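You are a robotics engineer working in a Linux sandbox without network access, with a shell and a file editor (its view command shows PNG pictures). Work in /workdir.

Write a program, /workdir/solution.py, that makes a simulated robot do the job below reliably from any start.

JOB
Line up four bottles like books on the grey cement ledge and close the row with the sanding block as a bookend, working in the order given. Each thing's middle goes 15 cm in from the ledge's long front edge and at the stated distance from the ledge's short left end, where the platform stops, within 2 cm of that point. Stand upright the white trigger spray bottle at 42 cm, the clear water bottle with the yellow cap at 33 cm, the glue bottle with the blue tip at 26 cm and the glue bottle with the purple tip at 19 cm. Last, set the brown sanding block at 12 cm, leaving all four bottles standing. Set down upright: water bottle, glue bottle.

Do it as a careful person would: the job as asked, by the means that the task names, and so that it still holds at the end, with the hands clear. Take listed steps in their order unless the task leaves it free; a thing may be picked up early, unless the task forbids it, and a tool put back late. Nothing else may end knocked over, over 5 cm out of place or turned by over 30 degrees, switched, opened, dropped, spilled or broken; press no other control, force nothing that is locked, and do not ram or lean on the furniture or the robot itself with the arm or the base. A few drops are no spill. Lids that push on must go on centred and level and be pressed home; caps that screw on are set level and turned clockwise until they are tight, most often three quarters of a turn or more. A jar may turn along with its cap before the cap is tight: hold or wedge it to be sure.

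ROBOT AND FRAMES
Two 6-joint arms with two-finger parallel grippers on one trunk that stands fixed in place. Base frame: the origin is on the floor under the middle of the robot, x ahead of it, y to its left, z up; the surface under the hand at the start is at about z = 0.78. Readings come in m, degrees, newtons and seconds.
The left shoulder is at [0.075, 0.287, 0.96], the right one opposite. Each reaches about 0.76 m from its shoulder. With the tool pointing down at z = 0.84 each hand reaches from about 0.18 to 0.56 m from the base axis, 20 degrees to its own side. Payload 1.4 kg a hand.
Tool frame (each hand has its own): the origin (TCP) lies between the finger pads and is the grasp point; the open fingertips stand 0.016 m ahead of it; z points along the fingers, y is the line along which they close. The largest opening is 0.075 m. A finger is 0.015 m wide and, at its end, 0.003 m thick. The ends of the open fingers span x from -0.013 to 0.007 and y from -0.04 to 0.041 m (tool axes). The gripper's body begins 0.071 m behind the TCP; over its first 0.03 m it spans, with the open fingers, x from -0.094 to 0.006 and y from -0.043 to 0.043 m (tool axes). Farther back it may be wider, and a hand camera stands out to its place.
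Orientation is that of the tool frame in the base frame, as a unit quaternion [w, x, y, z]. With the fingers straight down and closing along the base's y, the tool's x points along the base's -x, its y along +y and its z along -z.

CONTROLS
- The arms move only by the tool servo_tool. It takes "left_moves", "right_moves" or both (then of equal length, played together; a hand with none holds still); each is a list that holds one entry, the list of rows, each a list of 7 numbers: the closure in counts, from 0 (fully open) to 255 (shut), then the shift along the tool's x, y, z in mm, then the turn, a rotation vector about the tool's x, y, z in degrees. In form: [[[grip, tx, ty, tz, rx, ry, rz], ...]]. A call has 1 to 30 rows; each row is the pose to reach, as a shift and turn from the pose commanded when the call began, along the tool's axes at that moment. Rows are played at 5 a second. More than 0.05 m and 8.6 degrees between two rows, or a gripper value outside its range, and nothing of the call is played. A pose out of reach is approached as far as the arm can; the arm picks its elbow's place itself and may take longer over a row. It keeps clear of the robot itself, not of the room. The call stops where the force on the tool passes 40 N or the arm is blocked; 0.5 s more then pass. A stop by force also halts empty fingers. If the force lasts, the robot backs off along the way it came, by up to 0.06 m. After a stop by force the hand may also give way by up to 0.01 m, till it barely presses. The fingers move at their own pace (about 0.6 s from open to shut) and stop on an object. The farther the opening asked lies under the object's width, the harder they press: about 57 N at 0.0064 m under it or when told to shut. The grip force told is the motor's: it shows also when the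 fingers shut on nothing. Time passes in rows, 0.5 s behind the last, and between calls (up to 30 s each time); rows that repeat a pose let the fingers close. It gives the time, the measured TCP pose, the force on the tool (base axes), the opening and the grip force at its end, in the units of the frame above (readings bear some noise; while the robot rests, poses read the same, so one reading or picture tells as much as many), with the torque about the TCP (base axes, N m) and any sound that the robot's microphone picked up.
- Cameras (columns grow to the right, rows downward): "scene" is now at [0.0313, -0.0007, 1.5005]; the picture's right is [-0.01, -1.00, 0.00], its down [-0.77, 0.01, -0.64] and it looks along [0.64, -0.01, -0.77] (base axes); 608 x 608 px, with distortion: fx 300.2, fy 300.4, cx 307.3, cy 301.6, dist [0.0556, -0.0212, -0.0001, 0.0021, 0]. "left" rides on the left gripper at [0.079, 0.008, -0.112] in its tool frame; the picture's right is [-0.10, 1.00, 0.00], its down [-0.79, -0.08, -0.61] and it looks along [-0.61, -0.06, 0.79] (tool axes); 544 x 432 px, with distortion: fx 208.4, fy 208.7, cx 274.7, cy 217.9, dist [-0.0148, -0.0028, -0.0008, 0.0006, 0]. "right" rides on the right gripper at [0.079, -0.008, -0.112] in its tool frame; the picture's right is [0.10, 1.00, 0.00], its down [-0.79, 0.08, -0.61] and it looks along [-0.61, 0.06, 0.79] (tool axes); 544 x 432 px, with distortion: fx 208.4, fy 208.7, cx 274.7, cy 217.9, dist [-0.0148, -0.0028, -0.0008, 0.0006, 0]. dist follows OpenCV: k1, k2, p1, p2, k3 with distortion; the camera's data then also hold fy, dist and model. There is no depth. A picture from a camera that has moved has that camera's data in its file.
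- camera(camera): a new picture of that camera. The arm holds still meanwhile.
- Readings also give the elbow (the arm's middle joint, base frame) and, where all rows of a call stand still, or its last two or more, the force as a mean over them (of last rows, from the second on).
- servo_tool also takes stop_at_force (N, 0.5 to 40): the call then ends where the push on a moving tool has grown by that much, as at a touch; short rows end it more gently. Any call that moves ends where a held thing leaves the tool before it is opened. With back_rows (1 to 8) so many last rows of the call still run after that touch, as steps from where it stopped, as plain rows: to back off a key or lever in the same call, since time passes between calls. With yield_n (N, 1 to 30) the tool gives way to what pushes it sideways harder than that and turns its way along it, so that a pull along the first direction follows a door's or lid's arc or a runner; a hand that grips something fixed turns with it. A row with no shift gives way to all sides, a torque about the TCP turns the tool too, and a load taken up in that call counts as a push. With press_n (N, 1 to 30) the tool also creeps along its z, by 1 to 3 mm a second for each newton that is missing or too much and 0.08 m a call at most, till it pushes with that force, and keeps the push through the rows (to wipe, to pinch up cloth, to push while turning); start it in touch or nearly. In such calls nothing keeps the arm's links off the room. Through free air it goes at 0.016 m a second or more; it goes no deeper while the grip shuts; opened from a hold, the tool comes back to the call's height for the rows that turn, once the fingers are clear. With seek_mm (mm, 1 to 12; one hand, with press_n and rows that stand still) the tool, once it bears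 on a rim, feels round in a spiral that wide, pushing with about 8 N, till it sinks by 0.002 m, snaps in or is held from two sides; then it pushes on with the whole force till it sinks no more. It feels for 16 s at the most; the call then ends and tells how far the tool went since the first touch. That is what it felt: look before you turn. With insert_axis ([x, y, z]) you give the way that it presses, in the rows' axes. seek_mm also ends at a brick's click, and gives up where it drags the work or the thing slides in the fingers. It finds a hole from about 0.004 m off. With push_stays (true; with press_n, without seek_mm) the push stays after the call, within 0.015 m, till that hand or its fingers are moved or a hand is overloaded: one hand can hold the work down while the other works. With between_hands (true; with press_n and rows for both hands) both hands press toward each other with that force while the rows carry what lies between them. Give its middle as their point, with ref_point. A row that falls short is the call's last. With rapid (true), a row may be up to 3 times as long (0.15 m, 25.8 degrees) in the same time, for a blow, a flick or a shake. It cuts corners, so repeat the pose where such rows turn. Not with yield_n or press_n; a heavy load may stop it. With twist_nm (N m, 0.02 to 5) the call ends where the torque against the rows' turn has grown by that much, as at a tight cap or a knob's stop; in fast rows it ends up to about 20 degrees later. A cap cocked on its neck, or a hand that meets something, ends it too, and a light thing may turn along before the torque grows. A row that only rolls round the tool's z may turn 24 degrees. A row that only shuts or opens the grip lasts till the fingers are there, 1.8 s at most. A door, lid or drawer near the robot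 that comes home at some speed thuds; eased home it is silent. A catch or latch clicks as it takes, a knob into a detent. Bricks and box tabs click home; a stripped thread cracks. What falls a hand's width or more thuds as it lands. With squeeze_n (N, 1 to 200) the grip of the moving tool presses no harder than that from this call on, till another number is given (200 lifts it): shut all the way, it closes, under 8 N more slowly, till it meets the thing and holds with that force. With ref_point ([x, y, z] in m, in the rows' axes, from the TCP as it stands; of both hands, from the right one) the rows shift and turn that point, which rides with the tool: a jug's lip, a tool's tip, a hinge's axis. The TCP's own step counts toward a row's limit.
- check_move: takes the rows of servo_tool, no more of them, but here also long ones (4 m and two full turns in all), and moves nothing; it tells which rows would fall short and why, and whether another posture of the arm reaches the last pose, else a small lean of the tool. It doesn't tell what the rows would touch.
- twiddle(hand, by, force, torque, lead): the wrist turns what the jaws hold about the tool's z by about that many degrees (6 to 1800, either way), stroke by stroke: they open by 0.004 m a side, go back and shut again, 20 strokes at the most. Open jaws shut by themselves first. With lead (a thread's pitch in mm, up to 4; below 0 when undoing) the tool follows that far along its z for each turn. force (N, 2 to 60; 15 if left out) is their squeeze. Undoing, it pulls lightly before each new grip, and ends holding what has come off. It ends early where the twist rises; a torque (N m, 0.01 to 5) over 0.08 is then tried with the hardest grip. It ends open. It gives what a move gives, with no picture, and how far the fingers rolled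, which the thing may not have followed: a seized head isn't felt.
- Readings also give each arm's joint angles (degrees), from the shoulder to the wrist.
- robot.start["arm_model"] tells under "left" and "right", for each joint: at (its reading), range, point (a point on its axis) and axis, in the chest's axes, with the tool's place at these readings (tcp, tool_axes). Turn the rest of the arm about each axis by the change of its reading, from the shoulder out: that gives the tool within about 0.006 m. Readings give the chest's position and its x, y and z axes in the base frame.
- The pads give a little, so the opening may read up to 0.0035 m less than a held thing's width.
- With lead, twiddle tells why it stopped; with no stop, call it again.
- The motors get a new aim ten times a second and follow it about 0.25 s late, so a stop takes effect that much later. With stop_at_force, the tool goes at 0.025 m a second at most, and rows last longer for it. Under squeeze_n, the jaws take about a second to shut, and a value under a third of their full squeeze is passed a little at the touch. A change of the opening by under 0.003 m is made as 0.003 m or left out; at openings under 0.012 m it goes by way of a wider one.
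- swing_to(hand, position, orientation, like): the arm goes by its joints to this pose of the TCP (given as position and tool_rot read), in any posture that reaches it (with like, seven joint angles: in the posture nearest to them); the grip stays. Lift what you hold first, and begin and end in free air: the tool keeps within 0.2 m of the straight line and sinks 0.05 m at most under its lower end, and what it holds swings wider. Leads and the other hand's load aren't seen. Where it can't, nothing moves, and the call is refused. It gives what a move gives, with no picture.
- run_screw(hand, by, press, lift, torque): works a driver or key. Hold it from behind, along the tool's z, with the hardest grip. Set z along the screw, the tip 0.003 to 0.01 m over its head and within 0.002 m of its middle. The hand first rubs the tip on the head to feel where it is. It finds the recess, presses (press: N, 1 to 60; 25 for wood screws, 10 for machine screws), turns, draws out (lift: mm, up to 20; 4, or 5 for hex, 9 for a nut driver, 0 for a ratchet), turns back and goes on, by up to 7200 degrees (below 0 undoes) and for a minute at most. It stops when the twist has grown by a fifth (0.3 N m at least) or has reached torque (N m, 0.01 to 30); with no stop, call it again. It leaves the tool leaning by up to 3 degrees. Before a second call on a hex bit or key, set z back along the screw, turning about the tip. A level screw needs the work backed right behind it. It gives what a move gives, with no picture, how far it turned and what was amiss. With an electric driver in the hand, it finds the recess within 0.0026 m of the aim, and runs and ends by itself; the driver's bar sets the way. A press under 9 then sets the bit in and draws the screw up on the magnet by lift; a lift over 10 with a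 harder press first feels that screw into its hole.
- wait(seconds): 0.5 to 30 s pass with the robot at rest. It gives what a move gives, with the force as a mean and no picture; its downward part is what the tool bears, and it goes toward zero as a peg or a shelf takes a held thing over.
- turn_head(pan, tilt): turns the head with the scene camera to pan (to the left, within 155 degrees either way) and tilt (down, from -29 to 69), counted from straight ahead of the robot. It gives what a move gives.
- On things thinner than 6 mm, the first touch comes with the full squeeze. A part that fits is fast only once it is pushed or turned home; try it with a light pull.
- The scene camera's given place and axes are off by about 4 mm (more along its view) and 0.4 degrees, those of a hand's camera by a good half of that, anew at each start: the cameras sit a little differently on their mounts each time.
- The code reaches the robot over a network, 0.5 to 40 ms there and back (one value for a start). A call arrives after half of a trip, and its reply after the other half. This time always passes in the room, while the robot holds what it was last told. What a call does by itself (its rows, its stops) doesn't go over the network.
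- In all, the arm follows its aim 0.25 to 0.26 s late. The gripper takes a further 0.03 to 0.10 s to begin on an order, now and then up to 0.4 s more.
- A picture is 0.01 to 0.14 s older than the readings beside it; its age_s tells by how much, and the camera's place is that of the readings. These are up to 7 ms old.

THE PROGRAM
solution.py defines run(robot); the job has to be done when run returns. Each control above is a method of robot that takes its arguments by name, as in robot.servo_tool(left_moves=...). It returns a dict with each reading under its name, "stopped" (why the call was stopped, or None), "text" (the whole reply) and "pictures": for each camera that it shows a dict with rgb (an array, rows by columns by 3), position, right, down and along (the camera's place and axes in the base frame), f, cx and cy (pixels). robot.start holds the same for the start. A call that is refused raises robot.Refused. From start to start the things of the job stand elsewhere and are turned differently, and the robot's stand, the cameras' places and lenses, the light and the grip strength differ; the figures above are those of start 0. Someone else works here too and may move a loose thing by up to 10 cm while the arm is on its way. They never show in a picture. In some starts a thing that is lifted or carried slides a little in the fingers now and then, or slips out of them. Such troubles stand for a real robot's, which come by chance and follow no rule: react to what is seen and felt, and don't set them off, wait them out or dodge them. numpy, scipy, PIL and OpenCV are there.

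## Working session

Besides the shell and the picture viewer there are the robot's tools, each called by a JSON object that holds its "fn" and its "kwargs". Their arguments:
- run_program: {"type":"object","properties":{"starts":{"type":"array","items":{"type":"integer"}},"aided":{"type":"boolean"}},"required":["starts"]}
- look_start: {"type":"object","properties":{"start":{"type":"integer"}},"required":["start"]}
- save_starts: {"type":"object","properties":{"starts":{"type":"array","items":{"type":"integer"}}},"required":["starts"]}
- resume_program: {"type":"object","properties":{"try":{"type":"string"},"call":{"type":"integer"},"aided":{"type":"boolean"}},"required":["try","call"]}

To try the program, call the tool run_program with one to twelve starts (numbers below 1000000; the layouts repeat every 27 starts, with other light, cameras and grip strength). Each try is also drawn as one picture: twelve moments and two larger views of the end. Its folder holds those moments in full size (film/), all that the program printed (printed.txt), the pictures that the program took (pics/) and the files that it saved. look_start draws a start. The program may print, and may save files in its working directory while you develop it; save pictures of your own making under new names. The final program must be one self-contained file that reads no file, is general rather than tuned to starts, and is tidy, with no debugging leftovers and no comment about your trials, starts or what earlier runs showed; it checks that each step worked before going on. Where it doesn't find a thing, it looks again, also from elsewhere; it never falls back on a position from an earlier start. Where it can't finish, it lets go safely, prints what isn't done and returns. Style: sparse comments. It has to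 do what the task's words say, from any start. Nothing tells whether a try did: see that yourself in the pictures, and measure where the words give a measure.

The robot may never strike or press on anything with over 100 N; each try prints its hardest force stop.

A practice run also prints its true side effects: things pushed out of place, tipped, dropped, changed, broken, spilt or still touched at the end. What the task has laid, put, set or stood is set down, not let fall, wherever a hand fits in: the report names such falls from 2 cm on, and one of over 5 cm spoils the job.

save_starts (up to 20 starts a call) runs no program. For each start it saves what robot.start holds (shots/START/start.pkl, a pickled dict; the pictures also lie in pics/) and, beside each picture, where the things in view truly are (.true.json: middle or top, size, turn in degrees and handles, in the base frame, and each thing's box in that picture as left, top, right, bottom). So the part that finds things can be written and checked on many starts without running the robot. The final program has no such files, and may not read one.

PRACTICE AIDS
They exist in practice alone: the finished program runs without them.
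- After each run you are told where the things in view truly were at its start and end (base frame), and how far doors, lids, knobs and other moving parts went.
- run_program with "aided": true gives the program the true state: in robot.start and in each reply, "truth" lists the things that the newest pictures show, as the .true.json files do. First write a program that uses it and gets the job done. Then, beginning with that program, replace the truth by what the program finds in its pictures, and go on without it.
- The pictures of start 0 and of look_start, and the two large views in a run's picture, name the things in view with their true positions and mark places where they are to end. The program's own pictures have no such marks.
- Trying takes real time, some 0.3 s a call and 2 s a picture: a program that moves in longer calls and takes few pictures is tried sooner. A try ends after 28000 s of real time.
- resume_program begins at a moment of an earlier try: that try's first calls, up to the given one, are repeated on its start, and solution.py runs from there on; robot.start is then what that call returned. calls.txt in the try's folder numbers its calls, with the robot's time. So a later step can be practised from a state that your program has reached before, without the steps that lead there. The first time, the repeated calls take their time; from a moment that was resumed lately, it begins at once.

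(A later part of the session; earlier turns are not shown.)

View /workdir/v/a.png

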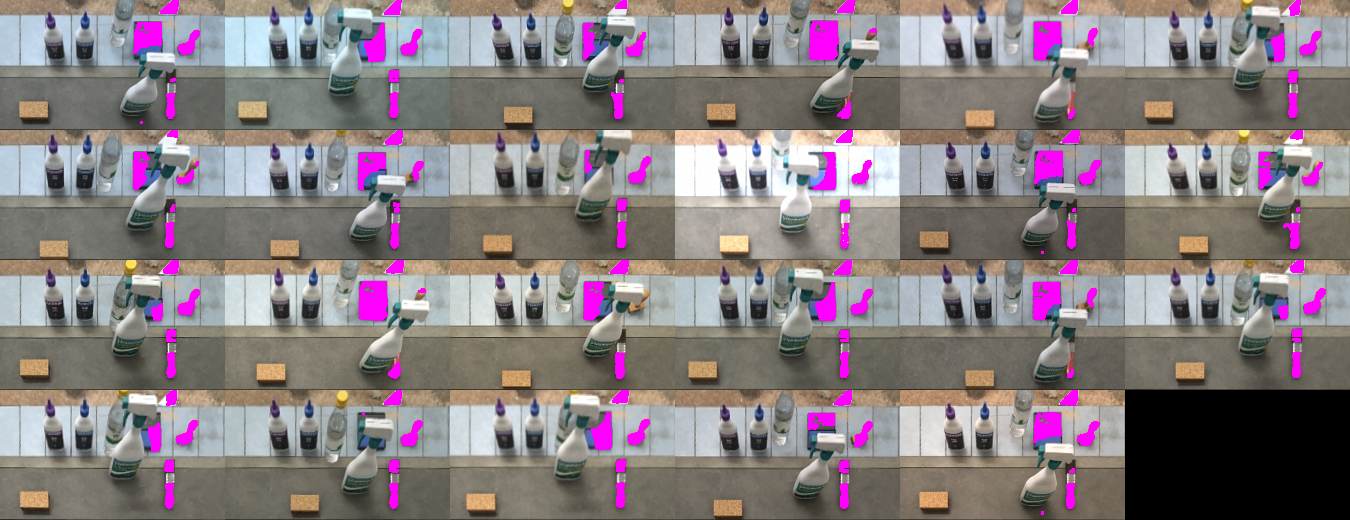

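```bash
cd /workdir; wc src/*.py; cat src/a_head.py src/b_shapes.py
```

```text
   32   137   974 src/a_head.py
  108   941  6575 src/b_shapes.py
  322  1999 16681 src/c_plan.py
  202  1523 12665 src/d_view.py
  211  1213 10482 src/e_arm.py
  203  1017  9403 src/f_job.py
 1078  6830 56780 total
"""Lines up four bottles and a sanding block on the ledge. Metres, degrees, base frame."""
from collections import namedtuple

import cv2
import numpy as np
from scipy import ndimage, optimize, sparse
from scipy.interpolate import BSpline
from scipy.sparse.csgraph import dijkstra
from scipy.spatial.transform import Rotation

TOP = 0.78
ROW_DEPTH = 0.15
ROW = {'spray': 0.42, 'water': 0.33, 'blue': 0.26, 'purple': 0.19, 'block': 0.12}
TITLE = {'spray': 'spray bottle', 'water': 'water bottle', 'blue': 'blue-tipped glue bottle',
         'purple': 'purple-tipped glue bottle', 'block': 'sanding block'}
LIFT = 0.017
RANDOM = np.random.default_rng(0)


class Trouble(Exception):
    pass


def wrap(angle, period=360):
    return (angle + period / 2) % period - period / 2


def about_z(angle):
    c, s = np.cos(np.radians(angle)), np.sin(np.radians(angle))
    return np.stack([c, -s, 0 * c, s, c, 0 * c, 0 * c, 0 * c, 0 * c + 1], -1).reshape(np.shape(angle) + (3, 3))


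# ---------------------------------------------------------------- the things

# A way to hold a thing: TCP height, its shift toward the wrist, the tool's pitch from straight down,
# its headings counted from the thing's long axis, the width gripped, the opening and length of the way in.
Hold = namedtuple('Hold', 'z back pitch headings width opening way')


def placed(points, pose):
    return points[:, :3] @ about_z(-pose[2]) + [*pose[:2], TOP]


class Solid:
    """A thing's shape in cm: pieces of (squareness, shift, rings), a ring being (height, half length, half width)."""
    CELL = 0.004
    LOW = np.array([-0.16, 0.0, -0.02])

    def __init__(self, pieces, paints, reach, balls, period, weight, holds):
        self.pieces, self.reach, self.balls = pieces, reach / 100, np.array(balls) / 100
        self.period, self.weight, self.holds = period, weight, holds
        x, y, z = (np.mgrid[:81, :41, :101] * self.CELL + self.LOW[:, None, None, None]) * 100
        inside, bands = np.zeros(x.shape, bool), []
        for power, shift, rings in pieces:
            zs, a, b = np.transpose(rings)
            a, b = np.interp(z, zs, a) + 0.15, np.interp(z, zs, b) + 0.15
            inside |= (z >= zs[0] - 0.2) & (z <= zs[-1] + 0.2) & (np.abs((x - shift) / a) ** power + (y / b) ** power <= 1)
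            rings = [(zs[0], 0.01, 0.01), *rings, (zs[-1], 0.01, 0.01)]
            bands += [self.band(power, shift, low, high) for low, high in zip(rings, rings[1:])]
        edt = ndimage.distance_transform_edt
        self.field = ((edt(~inside) - edt(inside)) * self.CELL).astype(np.float32)
        self.skin, self.patches = RANDOM.permutation(np.vstack(bands)), {}
        for paint, where in paints.items():
            patch = self.skin[where(*self.skin[:, :3].T * 100)]
            self.patches[paint] = patch[:3000] * np.repeat([1, max(1, len(patch) / 3000)], 3)
        self.tint, self.round = next(iter(paints)), reach < 2

    @staticmethod
    def band(power, shift, low, high):
        """Evenly spread surface points between two rings, each with its normal scaled by its area."""
        outline = about_z(np.linspace(0, 360, 241))[:, :2, 0]
        outline /= (np.abs(outline) ** power).sum(1, keepdims=True) ** (1 / power)
        arc = np.r_[0, np.cumsum(np.linalg.norm(np.diff(outline * np.maximum(low, high)[1:], axis=0), axis=1))]
        count = int(arc[-1] * np.linalg.norm(np.subtract(high, low)) * 70) + 12

        def at(s, t):
            z, a, b = (np.array(low) + t[:, None] * np.subtract(high, low)).T
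            x, y = (np.interp(s % 1 * arc[-1], arc, v) for v in outline.T)
            return np.stack([shift + a * x, b * y, z], -1) / 100

        s, t = np.arange(count) * 0.618034, (np.arange(count) + 0.5) / count
        normals = np.cross(at(s + 1e-3, t) - at(s - 1e-3, t), at(s, t + 1e-3) - at(s, t - 1e-3)) / 4e-6 / count
        return np.c_[at(s, t), normals]

    def in_sight(self, pose, eye):
        """The part of the thing's bright patch that faces the eye."""
        patch = self.patches[self.tint]
        ray = about_z(-pose[2]) @ (eye - [*pose[:2], TOP]) - patch[:, :3]
        ray /= np.linalg.norm(ray, axis=1, keepdims=True)
        facing = (patch[:, 3:] * ray).sum(1) / np.linalg.norm(patch[:, 3:], axis=1)
        way = patch[:, :3] + [0, 0, TOP] + np.arange(0.012, 0.1, 0.006)[:, None, None] * ray
        return patch[(facing > -0.2) & ((self.distance(way, (0, 0, 0)).min(0) > -0.005) | (len(self.pieces) == 1))]

    def distance(self, points, pose):
        x, y = points[..., 0] - pose[0], points[..., 1] - pose[1]
        near = (x * x + y * y < 0.159 ** 2) & (points[..., 2] < TOP + 0.37)
        x, y, z = x[near], y[near], np.maximum(points[..., 2][near] - TOP, 0)
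        c, s = np.cos(np.radians(pose[2])), np.sin(np.radians(pose[2]))
        cell = [((v - low) / self.CELL + 0.5).astype(int) for v, low in zip((c * x + s * y, np.abs(c * y - s * x), z), self.LOW)]
        out = np.full(near.shape, 0.1, np.float32)
        out[near] = self.field[tuple(cell)]
        return out


def glue_bottle(tint):
    return Solid(
        pieces=[(2.3, 0, [(0, 3.2, 2.0), (0.9, 3.3, 2.1), (9.7, 3.3, 2.1), (11.3, 2.4, 1.75), (13.0, 1.2, 1.2),
                          (13.2, 1.38, 1.38), (14.8, 1.38, 1.38), (14.9, 0.63, 0.63), (17.5, 0.26, 0.26)])],
        paints={tint: lambda x, y, z: z > 13.15,
                'dark': lambda x, y, z: (abs(x) < 2.95) & np.where(y > 0, abs(z - 4.95) < 3.75, abs(z - 7.35) < 0.35)},
        reach=1.5, balls=[(x, 0, z, 2.2) for x in (-1.2, 1.2) for z in (1, 8)], period=180, weight=2.4,
        holds=[Hold(0.142 + 0.005 * np.cos(np.radians(p)), 0, p, range(0, 180, 15), 0.028, 0.054, 0.07) for p in (35, 50, 65, 78)])


SOLID = {
    'spray': Solid(
        pieces=[(2.4, 0, [(0, 5.1, 2.7), (1, 5.3, 2.9), (10.5, 5.3, 2.9), (14, 4.0, 2.4), (18.5, 1.35, 1.35), (20.8, 1.35, 1.35),
                          (20.9, 1.6, 1.6), (22.7, 1.6, 1.6), (22.8, 1.0, 1.0), (23.8, 1.0, 1.0)]),
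                (6, 0.85, [(23.8, 3.55, 1.25), (27, 3.55, 1.25)]), (6, -2.9, [(22.6, 1.0, 1.25), (26, 1.0, 1.25)]),
                (4, 5.1, [(25.3, 0.7, 0.8), (26.9, 0.7, 0.8)]), (3, 3.9, [(20.4, 0.5, 0.6), (23.8, 0.5, 0.6)])],
        paints={'teal': lambda x, y, z: (z > 20.85) & (z < 23.7) & (abs(x) < 1.7) | (z > 20) & (x > np.where(z < 23.7, 3, 4.42))},
        reach=2.1, balls=[(x, 0, z, 3) for x in (-2.5, 0, 2.5) for z in (1, 9)] + [(x, 0, 24, 1.8) for x in (-2.5, 1, 4.3)],
        period=360, weight=7,
        holds=[Hold(0.253, 0, p, (0, 180), 0.025, 0.06, 0.09) for p in (35, 50, 62)] +
              [Hold(0.253, 0, 78, (0,), 0.025, 0.06, 0.09), Hold(0.206, 0, 82, (-105, -90, -75, 75, 90, 105), 0.031, 0.046, 0.055)]),
    'water': Solid(
        pieces=[(2, 0, [(0, 3.0, 3.0), (0.8, 3.2, 3.2), (12.5, 3.2, 3.2), (19.3, 1.25, 1.25), (19.6, 1.52, 1.52), (21.6, 1.52, 1.52)])],
        paints={'yellow': lambda x, y, z: z > 19.55},
        reach=1.5, balls=[(0, 0, z, 3.2) for z in (1, 7, 12.5)], period=15, weight=3.8,
        holds=[Hold(0.205 + 0.004 * np.cos(np.radians(p)), 0, p, (0,), 0.031, 0.058, 0.07) for p in (35, 50, 65, 78)]),
    'blue': glue_bottle('blue'),
    'purple': glue_bottle('purple'),
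    'block': Solid(
        pieces=[(14, 0, [(0, 5.5, 3.1), (3, 5.5, 3.1)])],
        paints={'cork': lambda x, y, z: z > 0.01},
        reach=4, balls=[(x, y, 1.5, 1.5) for x in (-4.1, 0, 4.1) for y in (-1.7, 1.7)], period=180, weight=0.5,
        holds=[Hold(0.022, back, p, (0,), 0.062, 0.075, 0.06) for p in (15, 28, 40) for back in (0.012, 0.027)]),
}
```

```bash
cd /workdir; cat src/c_plan.py
```

```text
# ---------------------------------------------------------------- the arms' geometry
# A hand's pose is (x, y, z, heading, pitch); a thing's pose is (x, y, yaw).

BASE = {'left': np.array([0.06, 0.3, 0.96]), 'right': np.array([0.06, -0.3, 0.96])}
PARK = {'left': np.array([0.25, 0.45, 1.12, 30, 45]), 'right': np.array([0.25, -0.48, 1.12, -30, 45])}
SHOULDER, UPPER_ARM, FOREARM, FOREARM_BEND, LINK = 0.02, 0.264, 0.2523, 0.24, 0.074
WRIST = np.array([-0.0442, 0.0, -0.1665])
JOINT_LOW, JOINT_HIGH = np.array([-110, -70, 20, -88, -82, -118]), np.array([110, 118, 175, 88, 82, 118])
FINGER_BALLS = np.array([(0, 0, 1.1, 0.6), (-0.3, 0, -0.6, 0.9), (-0.8, 0.1, -2.4, 1.4), (-3, 0.6, -3.4, 1.1),
                         (-0.8, 1.1, -5.2, 1.6), (-3.6, 1.1, -5.5, 1.6), (-6.2, 1.2, -5.8, 1.4), (-8.3, 1.4, -6.4, 1.1)]) / 100
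BODY_BALLS = np.array([(x, y, -8.3, 1.7) for x in (-7.9, -4.4, -0.9) for y in (-2.8, 2.8)] +
                      [(-7.9, 0, -8.3, 1.7), (-0.9, 0, -8.3, 1.7), (-4.4, 0, -11, 3.2), (-4.4, 0, -14, 3.2), (-4.4, 0, -17.5, 3.8),
                       (1, 0, -13, 1.6), (4.2, 0, -13, 1.6), (8.3, 0, -12.4, 2.3)]) / 100
ARM_RADII = [0.042] * 3 + [0.04] * 6
BAD = 30


def tool_axes(pose):
    h, p = np.radians(pose[..., 3]), np.radians(pose[..., 4])
    ch, sh, cp, sp = np.cos(h), np.sin(h), np.cos(p), np.sin(p)
    return np.stack([-cp * ch, -sh, sp * ch, -cp * sh, ch, sp * sh, -sp, 0 * h, -cp], -1).reshape(h.shape + (3, 3))


def posture(hand, p, axes):
    """Joint angles, the stretch of the arm, and points along it."""
    wrist = p + axes @ WRIST
    w = wrist - BASE[hand]
    swing = np.arctan2(w[..., 1], w[..., 0])
    c, s, z = np.cos(swing), np.sin(swing), axes[..., 2]

    def way(angle):
        return np.stack([np.sin(angle) * c, np.sin(angle) * s, np.cos(angle)], -1)

    dip = np.pi / 2 - np.arctan2(z[..., 2], z[..., 0] * c + z[..., 1] * s)
    side = np.arcsin(np.clip(z[..., 1] * c - z[..., 0] * s, -1, 1))
    r, h = np.hypot(w[..., 0], w[..., 1]) - SHOULDER - LINK * np.sin(dip), w[..., 2] - LINK * np.cos(dip)
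    stretch = np.hypot(r, h)
    bend = np.arccos(np.clip((stretch ** 2 - UPPER_ARM ** 2 - FOREARM ** 2) / (2 * UPPER_ARM * FOREARM), -1, 1))
    lean = np.arctan2(r, h) - np.arctan2(FOREARM * np.sin(bend), UPPER_ARM + FOREARM * np.cos(bend))
    normal = way(dip + np.pi / 2)
    roll = np.arctan2((normal * axes[..., 1]).sum(-1), (normal * axes[..., 0]).sum(-1))
    joints = np.stack([swing, lean, bend + FOREARM_BEND, dip - lean - bend - FOREARM_BEND, side, roll], -1)
    elbow = BASE[hand] + SHOULDER * way(0 * c + np.pi / 2) + UPPER_ARM * way(lean)
    knee = wrist - LINK * way(dip)
    points = [wrist - 0.02 * normal, wrist - 0.055 * normal] + [knee + (elbow - knee) * t for t in np.linspace(0, 1, 7)]
    return np.degrees(joints), stretch, np.stack(points, -2)


def arm_balls(p, axes, arm_points, opening):
    finger = FINGER_BALLS + [0, opening / 2, 0, 0]
    balls = np.vstack([finger, finger * [1, -1, 1, 1], BODY_BALLS])
    centres = p[..., None, :] + balls[:, :3] @ np.swapaxes(axes, -1, -2)
    return np.concatenate([centres, arm_points], -2), np.r_[balls[:, 3], ARM_RADII]


def thing_balls(name, poses):
    balls = SOLID[name].balls
    centres = balls[:, :3] @ about_z(-poses[..., 2]) + [0, 0, TOP + LIFT / 2]
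    centres[..., :2] += poses[..., None, :2]
    return centres, balls[:, 3]


def squeeze(slack, comfort, least):
    """Cost of too little slack: none above comfort, 6 at the least, and soon BAD below it."""
    x = np.maximum(comfort - slack, 0) / (comfort - least)
    return 6 * x ** 2 + 150 * np.maximum(x - 1, 0)


# ---------------------------------------------------------------- planning

class Room:
    """What is in the way: the ledge, the robot's plate, the things, and a map of low clutter."""

    def __init__(self, corner, things, clutter=None):
        self.corner, self.things, self.clutter = corner, dict(things), clutter

    def without(self, *names):
        return Room(self.corner, {k: v for k, v in self.things.items() if k not in names}, self.clutter)

    def having(self, things):
        return Room(self.corner, {**self.things, **things}, self.clutter)

    def gap(self, centres, radii):
        gap = np.full(centres.shape[:-1], 0.1, np.float32)
        for name, pose in self.things.items():
            gap = np.minimum(gap, SOLID[name].distance(centres, pose))
        return (gap - radii).min(-1)

    def arm_cost(self, hand, poses, opening):
        axes = tool_axes(poses)
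        joints, stretch, arm = posture(hand, poses[..., :3], axes)
        slack = np.minimum(joints - JOINT_LOW, JOINT_HIGH - joints).min(-1)
        cost = np.array(squeeze(slack, 16, 5) + squeeze(-stretch, -0.465, -0.503))
        ok = cost < 5 * BAD
        centres, radii = arm_balls(poses[ok][:, :3], axes[ok], arm[ok], opening)
        x, y, z = np.moveaxis(centres, -1, 0)
        ledge = np.maximum(z - TOP, np.maximum(self.corner[0] - x, y - self.corner[1])) - radii
        ledge[:, :2 * len(FINGER_BALLS)] += 0.02
        plate = np.maximum(x - 0.16, z - 0.895) - radii
        gap = np.minimum(self.gap(centres, radii), np.minimum(ledge, plate).min(-1))
        cost[ok] += squeeze(gap, 0.035, 0.01)
        return cost

    def thing_cost(self, name, poses):
        centres, radii = thing_balls(name, poses)
        inward = np.minimum(poses[..., 0] - self.corner[0], self.corner[1] - poses[..., 1])
        cost = squeeze(self.gap(centres, radii), 0.03, -0.002 if name == 'block' else 0.006) + squeeze(inward, 0.075, 0.015)
        if self.clutter is not None:
            cost += self.clutter.cost(centres[..., SOLID[name].balls[:, 2] < 0.02, :], radii[0])
        return cost

    def grasp_cost(self, hand, poses, hold):
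        way = np.stack([backed_off(poses, d) for d in (0, hold.way / 2, hold.way)])
        return self.arm_cost(hand, way, hold.opening).max(0)


def backed_off(pose, distance):
    out = np.array(pose, float)
    out[..., :3] -= distance * tool_axes(out)[..., 2]
    return out


def grasp_pose(hold, x, y, heading):
    h = np.radians(heading)
    return np.stack(np.broadcast_arrays(x - hold.back * np.cos(h), y - hold.back * np.sin(h), TOP + hold.z, heading, hold.pitch), -1)


def path_length(paths):
    steps = np.diff(paths, axis=-2)
    return np.sqrt((steps[..., :3] ** 2).sum(-1) + ((steps[..., 3:] * 0.002) ** 2).sum(-1))


def route(cost, knots, spread, tries=60, rounds=10):
    """Bends a spline between the first and last knot into free space; gives it and its cost along the way."""
    n = len(knots)
    basis = BSpline.design_matrix(np.linspace(0, 1, 36), np.r_[0, 0, np.linspace(0, 1, n - 1), 1, 1], 2).toarray()
    for scale in np.geomspace(1, 0.12, rounds):
        noise = ndimage.gaussian_filter1d(RANDOM.normal(size=(tries,) + knots.shape), 0.7, axis=1) * spread * scale
        noise[0] = noise[:, 0] = noise[:, -1] = 0
        paths = basis @ (knots + noise)
        costs = cost(paths)
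        total = (path_length(paths) * (2 + costs[:, 1:] + costs[:, :-1])).sum(-1) + 0.1 * costs.max(-1)
        best = total.argmin()
        knots = knots + noise[best]
        if costs[best].max() == 0 and best == 0:
            break
    return paths[best], costs[best]


Move = namedtuple('Move', 'name hand hold turn path cost')


class Carries:
    """All low carries of one thing on a lattice of places and headings, for each hand and hold."""
    STEP = 0.015
    HEADINGS = np.arange(-120, 121, 15)

    def __init__(self, room, name, anchor):
        self.name, self.solid, self.room = name, SOLID[name], room.without(name)
        front, left = room.corner
        self.x = anchor[0] + self.STEP * np.arange(np.ceil((front + 0.02 - anchor[0]) / self.STEP), (front + 0.49 - anchor[0]) / self.STEP)
        self.y = anchor[1] + self.STEP * np.arange(np.ceil((left - 0.74 - anchor[1]) / self.STEP), (left - 0.03 - anchor[1]) / self.STEP)
        self.yaws = np.arange(0, self.solid.period, 15)
        self.places = np.stack(np.meshgrid(self.x, self.y, self.yaws, indexing='ij'), -1)
        self.standing = self.room.thing_cost(name, self.places)
        self.nodes = np.stack(np.meshgrid(self.x, self.y, self.HEADINGS, indexing='ij'), -1)
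        index = np.arange(self.nodes[..., 0].size).reshape(self.nodes.shape[:3])
        pairs = [(index[1:], index[:-1], 1), (index[:, 1:], index[:, :-1], 1), (index[..., 1:], index[..., :-1], 1.5),
                 (index[1:, 1:], index[:-1, :-1], 1.41), (index[1:, :-1], index[:-1, 1:], 1.41)]
        self.edges = [np.concatenate([np.broadcast_to(p[k], p[0].shape).ravel() for p in pairs]) for k in range(3)]
        self.tables = {}

    def yaw_index(self, yaw):
        return np.round(yaw / 15).astype(int) % len(self.yaws)

    def table(self, hand, hold):
        if (hand, hold) not in self.tables:
            poses = grasp_pose(hold, *np.moveaxis(self.nodes, -1, 0))
            carry = self.room.arm_cost(hand, poses + [0, 0, LIFT, 0, 0], hold.width)
            grasp = np.full(carry.shape, np.inf)
            spots = carry < BAD
            spots[1::2] = spots[:, 1::2] = False
            grasp[spots] = self.room.grasp_cost(hand, poses[spots], hold)
            self.tables[hand, hold] = carry, grasp
        return self.tables[hand, hold]

    def ends(self, hand, hold, turn, pose, period):
        """The headings at which the thing can be held at this pose, and their costs."""
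        miss = wrap(pose[2] + turn - self.HEADINGS, period) * (period > 15)
        cost = self.room.grasp_cost(hand, grasp_pose(hold, pose[0], pose[1], self.HEADINGS + miss), hold)
        return self.HEADINGS + miss, np.where((miss >= -7.5) & (miss < 7.5) & (cost < BAD), cost, np.inf)

    def cell(self, pose):
        return np.abs(self.x - pose[0]).argmin(), np.abs(self.y - pose[1]).argmin()

    def spread(self, pose, period):
        """For each way to hold the thing at this pose: the cost of carrying it from there to every node."""
        shape, size = self.nodes.shape[:3], self.nodes[..., 0].size
        sources = np.ravel_multi_index((*self.cell(pose), np.arange(len(self.HEADINGS))), shape)
        found = []
        for hand in BASE:
            for hold in self.solid.holds:
                for turn in hold.headings:
                    headings, start = self.ends(hand, hold, turn, pose, period)
                    usable = np.isfinite(start)
                    if not usable.any():
                        continue
                    cost = (self.table(hand, hold)[0] + self.standing[..., self.yaw_index(self.HEADINGS - turn)]).ravel()
                    cost[sources[usable]] = np.minimum(cost[sources[usable]], BAD - 1)
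                    a, b, length = self.edges
                    free = (cost[a] < BAD) & (cost[b] < BAD)
                    a, b = a[free], b[free]
                    weights = length[free] * self.STEP * (5 + 5 * (cost[a] + cost[b]))
                    graph = sparse.csr_matrix((np.r_[weights, weights, start[usable] + 1e-6],
                                               (np.r_[a, b, np.full(usable.sum(), size)], np.r_[b, a, sources[usable]])), (size + 1,) * 2)
                    total, before = dijkstra(graph, indices=size, return_predecessors=True)
                    found.append((hand, hold, turn, headings, total[:-1].reshape(shape), before))
        return found

    def set_down_costs(self, found):
        """The least cost of ending such a carry at each place and yaw."""
        best = np.full(self.standing.shape, np.inf)
        for hand, hold, turn, _, total, _ in found:
            cost = total + self.table(hand, hold)[1]
            for k, yaw in enumerate(self.yaw_index(self.HEADINGS - turn)):
                best[..., yaw] = np.minimum(best[..., yaw], cost[..., k])
        return best + self.standing

    def best_move(self, found, start, goal, period):
        i, j = self.cell(goal)
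        options = []
        for hand, hold, turn, headings, total, before in found:
            ends, cost = self.ends(hand, hold, turn, goal, period)
            k = (cost + total[i, j]).argmin()
            options.append((cost[k] + total[i, j, k], len(options), k, ends[k]))
        if not options or np.isinf(min(options)[0]):
            return None
        cost, which, k, heading = min(options)
        hand, hold, turn, headings, total, before = found[which]
        trail = [np.ravel_multi_index((i, j, k), total.shape)]
        while before[trail[-1]] != total.size:
            trail.append(before[trail[-1]])
        inner = self.nodes.reshape(-1, 3)[trail[-2:0:-1]]
        path = np.vstack([[*start[:2], headings[trail[-1] % len(headings)]], inner, [*goal[:2], heading]])
        return Move(self.name, hand, hold, turn, path, cost)


def swept(moves):
    """Balls that fill the space which these moves need."""
    out = [np.zeros((0, 4))]
    for m in moves:
        path = np.vstack([m.path[::2], m.path[-1]])
        poses = grasp_pose(m.hold, *path.T)
        poses = np.vstack([poses, backed_off(poses[[0, -1]], m.hold.way)])
        axes = tool_axes(poses)
        for centres, radii in (arm_balls(poses[:, :3], axes, posture(m.hand, poses[:, :3], axes)[2], m.hold.opening),
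                               thing_balls(m.name, path - [0, 0, m.turn])):
            out.append(np.c_[centres.reshape(-1, 3), np.tile(radii, len(centres))])
    return np.vstack(out)


class Planner:
    """Chooses the next carry: to the row, to a place for a new grip, or out of the way."""
    PER_MOVE, STUCK = 4, 150

    def __init__(self, goals):
        self.goals, self.known = goals, {}

    def study(self, room, name):
        key = (name, *[(k, *np.round(v / [0.004, 0.004, 4])) for k, v in sorted(room.things.items())])
            if len(self.known) > 24:
                self.known.pop(next(iter(self.known)))
            carries, start, period = Carries(room, name, self.goals[name]), room.things[name], SOLID[name].period
            outward, homeward = carries.spread(start, period), carries.spread(self.goals[name], period)
            self.known[key] = carries, outward, carries.set_down_costs(outward), carries.set_down_costs(homeward), {}

    def deliver(self, room, name):
        """The cost and the one or two moves that bring a thing to its goal."""
        carries, outward, there, back, answer = self.study(room, name)
        if not answer:
            start, goal, period = room.things[name], self.goals[name], SOLID[name].period
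            moves = [carries.best_move(outward, start, goal, period)]
            cost = moves[0].cost if moves[0] else np.inf
            if (there + back).min() + self.PER_MOVE < cost:
                spot = carries.places.reshape(-1, 3)[(there + back).argmin()]
                cost = (there + back).min() + self.PER_MOVE
                moves = [carries.best_move(outward, start, spot, period),
                         carries.best_move(carries.spread(spot, period), spot, goal, period)]
            answer['plan'] = (cost + self.PER_MOVE, moves) if all(moves) and cost < self.STUCK else (self.STUCK, [])
        return answer['plan']

    def ahead(self, room, names):
        return room.having({n: self.goals[n] for n in names})

    def schedule(self, room, names):
        return [self.deliver(self.ahead(room, names[:i]), n) for i, n in enumerate(names)]

    def next_move(self, room, todo):
        plans = self.schedule(room, todo)
        best = sum(cost for cost, _ in plans) - 2, (plans[0][1] or [None])[0]
        for i, name in enumerate(todo):
            later = sum(cost for cost, _ in plans[i + 1:])
            if i == 0 or later + (i + 2) * (self.PER_MOVE + 3) > best[0]:
                continue
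            earlier = self.schedule(room.without(name), todo[:i])
            carries, outward, there, _, _ = self.study(room, name)
            cost = (there + self.study(self.ahead(room, todo[:i]), name)[3]).ravel()
            cost += later + sum(c for c, _ in earlier) + 2 * self.PER_MOVE
            cost[np.linalg.norm(carries.places[..., :2] - self.goals[name][:2], axis=-1).ravel() < 0.035] = np.inf
            balls = swept([m for _, moves in earlier for m in moves])
            for k in np.argsort(cost)[:1500]:
                if cost[k] >= best[0]:
                    break
                spot = carries.places.reshape(-1, 3)[k]
                total = cost[k] + 2 * squeeze((SOLID[name].distance(balls[:, :3], spot) - balls[:, 3]).min(initial=1), 0.04, 0.01)
                if total < best[0]:
                    best = total, carries.best_move(outward, room.things[name], spot, SOLID[name].period)
        return best[1]
```

```bash
cd /workdir; cat src/d_view.py
```

```text
# ---------------------------------------------------------------- seeing

# Each paint as its hue, the leeway, a hue along which it stands out, and how far it does so.
PAINTS = {'blue': (221, 15, 221, 0.36), 'purple': (272, 22, 272, 0.24), 'yellow': (52, 20, 115, 0.12),
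          'teal': (180, 20, 180, 0.24), 'cork': (31, 14, 30, 0.28)}


def blur(image, sigma):
    return cv2.GaussianBlur(image.astype(np.float32), (0, 0), sigma)


class View:
    """A picture and its camera."""

    def __init__(self, picture):
        self.rgb = np.ascontiguousarray(picture['rgb'], np.uint8)
        self.p = np.array(picture['position'], float)
        u, _, vt = np.linalg.svd(np.array([picture['right'], picture['down'], picture['along']], float).T)
        self.axes = u @ vt
        self.f = np.array([picture['f'], picture.get('fy', picture['f'])], float)
        self.c = np.array([picture['cx'], picture['cy']], float)
        self.dist = np.array(picture.get('dist', [0] * 5), float)
        self.hidden = np.zeros(self.rgb.shape[:2], np.uint8)
        self.maps, self.far = {}, self.p[2] > 1.35
        image = self.rgb.astype(np.float32)
        plain = image[(np.ptp(image, axis=-1) < 0.25 * image.max(-1)) & (image.min(-1) > 60) & (image.max(-1) < 245)]
        cast = np.median(plain / plain.mean(-1, keepdims=True), axis=0) if len(plain) > 500 else 1
        self.image = image / (cast / np.array([1.03, 1.0, 0.96])).astype(np.float32)

    def project(self, points):
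        q = (points - self.p) @ self.axes
        depth = np.maximum(q[..., 2], 1e-3)
        x, y = q[..., 0] / depth, q[..., 1] / depth
        k1, k2, p1, p2, k3 = self.dist
        r2 = np.minimum(x * x + y * y, 3.5)
        g = 1 + r2 * (k1 + r2 * (k2 + r2 * k3))
        return np.stack([x * g + 2 * p1 * x * y + p2 * (r2 + 2 * x * x), y * g + p1 * (r2 + 2 * y * y) + 2 * p2 * x * y], -1) * self.f + self.c

    def sample(self, image, points):
        uv = self.project(points).astype(np.float32).reshape(-1, points.shape[-2], 2)
        values = [cv2.remap(image, part, None, cv2.INTER_LINEAR) for part in np.array_split(uv, len(uv) // 30000 + 1)]
        return np.concatenate(values).reshape(points.shape[:-1] + image.shape[2:])

    def hide(self, centres, radii):
        for centre, radius in zip(centres, radii):
            ray = centre - self.p
            if ray @ self.axes[:, 2] > 0.8 * radius and np.linalg.norm(ray) > 1.1 * radius:
                a = np.linalg.svd(ray[None])[2][1:] * radius / np.sqrt(1 - radius ** 2 / (ray @ ray))
                rim = centre + about_z(np.arange(0, 360, 30))[:, :2, 0] @ a
                cv2.fillConvexPoly(self.hidden, cv2.convexHull(self.project(rim).clip(-2000, 2000).astype(np.int32)), 1)

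    def paint(self, name):
        """From -1 to 1: how much of each pixel has this paint; 0 where the robot may cover it."""
        if name not in self.maps:
            hue, saturation, value = cv2.split(cv2.cvtColor(blur(self.image, 0.6), cv2.COLOR_RGB2HSV))
            if name == 'dark':
                core = value < np.median(value) * np.where((saturation > 0.25) & (abs(hue - 245) < 45), 1.1, 0.65)
            else:
                centre, leeway, axis, least = PAINTS[name]
                core = (saturation * value * np.cos(np.radians(hue - axis)) > least * (value + 5)) & (abs(wrap(hue - centre)) < leeway)
            core = ndimage.binary_opening(core, np.ones((2, 2)))
            near = ndimage.binary_dilation(core, iterations=2)
            inner, outer = (blur(self.image * m[..., None], 1.3) / (blur(m, 1.3)[..., None] + 1e-9) for m in (core, ~near))
            share = ((self.image - outer) * (inner - outer)).sum(-1) / (((inner - outer) ** 2).sum(-1) + 1)
            share = np.where(ndimage.binary_erosion(core), 1, np.clip(share, 0, 1) * near)
            covered = (self.hidden > 0) & (self.far | (ndimage.minimum_filter(value, 3) < 75))
            self.maps[name] = blur(np.where(covered & (self.far | (share < 0.5)), 0, 2 * share - 1), 0.5)
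        return self.maps[name]

    def likeness(self, paint, patch, poses, count=None):
        """For poses (x, y, yaw, rise) of a patch: the pixels that have its paint less those that don't, and all of them."""
        turn = about_z(-poses[:, 2])
        points = patch[:count, :3] @ turn + np.c_[poses[:, :2], TOP + poses[:, 3]][:, None]
        ray = self.p - points
        area = np.maximum((patch[:count, 3:] @ turn * ray).sum(-1), 0) / np.maximum(-ray @ self.axes[:, 2], 0.05) ** 3
        area *= self.f.prod() * len(patch) / points.shape[1]
        return (area * self.sample(self.paint(paint), points)).sum(-1), np.maximum(area.sum(-1), 20)

    def track(self, name, pose, doubt):
        """The best matching (x, y, yaw, rise) near a pose, from -1 to 1 how well it matches, and its size in pixels."""
        solid, pose = SOLID[name], np.r_[pose[:3], 0]
        doubt = np.array(doubt) * [1, 1, not solid.round, 1]
        patch, free = solid.in_sight(pose, self.p), np.diag(doubt)[doubt > 0]
        tries, best, scale = RANDOM.normal(size=(600, len(free))) * 1.2, np.zeros(len(free)), 0.4
        steps = np.vstack([best, np.indices((3,) * len(free)).reshape(len(free), -1).T - 1])
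        for attempt in range(30):
            match, size = self.likeness(solid.tint, patch, pose + tries @ free, 900 if attempt else 80)
            k = (match - 0.015 * size.mean() * (tries ** 2).sum(-1)).argmax()
            best, scale = tries[k], scale if k else scale / 2
            tries = best + steps * scale
            if scale < 0.04:
                break
        return pose + best @ free, match[k] / size[k], size[k]

    def search(self, name, low, high):
        """The pose within a rectangle of the ledge where the thing stands out best, and how well it does."""
        solid = SOLID[name]
        step, ring = solid.reach / 3, np.hypot(*np.mgrid[-6:7, -6:7]).round() == 6
        grid = np.stack(np.meshgrid(*[np.arange(a - 6 * step, b + 6 * step, step) for a, b in zip(low, high)], indexing='ij'), -1)
        places, options = grid.reshape(-1, 2), []
        for yaw in [0] if solid.round else range(0, solid.period, 15):
            patch = solid.in_sight([*places.mean(0), yaw], self.p)
            match, size = self.likeness(solid.tint, patch, np.c_[places, np.tile([yaw, 0], (len(places), 1))], 60)
            match = (match / size).reshape(grid.shape[:2])
            around = np.maximum(ndimage.maximum_filter(match, footprint=ring), 0)
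            i, j = np.add(np.unravel_index((match - around)[6:-6, 6:-6].argmax(), np.subtract(match.shape, 12)), 6)
            options.append((match[i, j] - around[i, j], around[i, j], [*grid[i, j], yaw]))
        found = []
        for _, around, pose in sorted(options)[-8:]:
            pose, match, size = self.track(name, pose, [0.008, 0.008, 10, 0])
            found.append(((match - around) * size, list(pose[:3]), match - around))
        _, pose, quality = max(found)
        if 'dark' in solid.patches:
            pose[2] = self.label_turn(solid, pose)
        return np.array(pose), quality

    def label_turn(self, solid, pose):
        yaws = np.arange(0, 360, 5)
        poses = np.array([(pose[0] + dx, pose[1], yaw, 0) for yaw in yaws for dx in (-0.002, 0, 0.002)])
        match = self.likeness('dark', solid.patches['dark'], poses, 1500)[0].reshape(-1, 3).max(1)
        return yaws[ndimage.gaussian_filter1d(match, 1.5, mode='wrap').argmax()]

    def shows(self, room, name):
        """Whether neither the robot nor another thing hides the thing's bright patch."""
        points = placed(SOLID[name].in_sight(room.things[name], self.p)[:80], room.things[name])
        rays = points + np.linspace(0.02, 0.4, 40)[:, None, None] * (self.p - points)
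        free = room.without(name).gap(np.swapaxes(rays, 0, 1), 0) > 0
        return (free & (self.sample(1 - self.hidden, points) > 0)).mean() > 0.7

    def corner(self):
        """Where the ledge's front edge meets its left end; the slab's front is darker than all around it."""
        def rise(points, marks):
            seen = np.where(self.sample(self.hidden, points) > 0, np.nan, self.sample(self.image, points).mean(-1))
            slope = ndimage.gaussian_filter1d(seen, 2, axis=0, order=1) / (ndimage.gaussian_filter1d(seen, 5, axis=0) + 10)
            slope = np.median(np.nan_to_num(slope), axis=1)
            return marks[slope.argmax()], slope.max()

        x, y = np.arange(0.21, 0.6, 0.001), np.arange(0.1, 0.65, 0.001)
        front, sure = rise(np.stack(np.broadcast_arrays(x[:, None], np.arange(-0.3, 0.25, 0.005), TOP), -1), x)
        left, surer = rise(np.stack(np.broadcast_arrays(front, y[:, None], TOP - np.arange(0.01, 0.028, 0.002)), -1), y)
        return np.array([front, left]) if min(sure, surer) > 0.05 else None

    def edges(self):
        """Each straight edge as the normal of its plane through the camera, and its length in pixels."""
        lens = np.array([[self.f[0], 0, self.c[0]], [0, self.f[1], self.c[1]], [0, 0, 1]])
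        grey = blur(np.sqrt(self.rgb.mean(-1) * 255), 0.7)
        grey = np.clip((cv2.undistort(grey, lens, self.dist) - 40) * 1.25, 0, 255).astype(np.uint8)
        usable = cv2.erode(cv2.undistort(1 - self.hidden, lens, self.dist), np.ones((9, 9)), borderValue=0)
        found = cv2.createLineSegmentDetector(cv2.LSD_REFINE_STD, 0.7, 0.6, 0.8).detect(grey)[0]
        ends = np.zeros((0, 2, 2)) if found is None else found.reshape(-1, 2, 2).astype(float)
        length, middle = np.linalg.norm(ends[:, 0] - ends[:, 1], axis=1), ends.mean(1).astype(int)
        keep = (length > 14) & (usable[middle[:, 1].clip(0, len(grey) - 1), middle[:, 0].clip(0, grey.shape[1] - 1)] > 0)
        rays = np.concatenate([(ends[keep] - self.c) / self.f, np.ones((keep.sum(), 2, 1))], -1) @ self.axes.T
        normals = np.cross(rays[:, 0], rays[:, 1])
        return normals / np.linalg.norm(normals, axis=1, keepdims=True), length[keep]

    def misalignment(self, doubt):
        """The small turn that lines the picture's edges up with the room's axes, and its covariance."""
        normals, length = self.edges()
        noise, doubt = np.radians(0.25) + 0.25 / length, np.radians(doubt)
        steps = np.linspace(-2.2, 2.2, 17) * doubt
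        turns = np.stack(np.meshgrid(steps, steps, steps), -1).reshape(-1, 3)
        miss = np.abs(Rotation.from_rotvec(turns).as_matrix() @ normals.T).min(1) / noise
        turn = turns[((np.sqrt(length) / (1 + (miss / 1.5) ** 2)).sum(-1) - 2 * (turns ** 2).sum(-1) / doubt ** 2).argmax()]
        for _ in range(12):
            turned = Rotation.from_rotvec(turn).apply(normals)
            axis = np.abs(turned).argmin(1)
            miss, slope = turned[np.arange(len(axis)), axis], np.cross(turned, np.eye(3)[axis])
            weight = 1 / noise ** 2 / (1 + (miss / noise / 1.5) ** 2) ** 2
            covariance = np.linalg.inv(slope.T @ (slope * weight[:, None]) + np.eye(3) / doubt ** 2)
            turn = turn - covariance @ (slope.T @ (weight * miss) + turn / doubt ** 2)
        return turn, covariance


class Clutter:
    """Whatever else lies on the ledge: it stands out from the stripes that run along the ledge."""
    CELL, SHAPE = 0.004, (130, 225)

    def __init__(self, corner):
        self.origin = corner - [0, 0.03 + self.CELL * self.SHAPE[1]]
        self.taken = np.zeros(self.SHAPE, bool)

    def cells(self, places):
        return tuple(np.moveaxis(((places - self.origin) / self.CELL).round().astype(int).clip(0, np.subtract(self.SHAPE, 1)), -1, 0))

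    def update(self, view, things):
        points = np.dstack([*(np.indices(self.SHAPE) * self.CELL + self.origin[:, None, None]), np.full(self.SHAPE, TOP)])
        covered = view.sample(view.hidden, points) > 0
        for name, pose in things.items():
            rays = placed(SOLID[name].skin[:4000], pose) - view.p
            covered[self.cells(view.p[:2] + rays[:, :2] * (TOP - view.p[2]) / rays[:, 2:])] = True
        covered = ndimage.binary_dilation(covered, iterations=6)
        seen = np.ma.array(np.log(view.sample(view.image, points) + 8), mask=np.dstack([covered] * 3))
        change = (seen - np.ma.median(seen, axis=1, keepdims=True)).filled(0)
        odd = (change.mean(-1) > 0.33) | (change.mean(-1) < -0.55) | (change.std(-1) > 0.11)
        self.taken = np.where(covered, self.taken, ndimage.binary_opening(odd, np.ones((3, 3))))
        self.room_left = ndimage.distance_transform_edt(np.pad(~self.taken, ((0, 1), (0, 0)))) * self.CELL

    def cost(self, centres, radius):
        return np.minimum(squeeze(self.room_left[self.cells(centres[..., :2])].min(-1) - radius, 0.025, 0.006), 0.7 * BAD)
```

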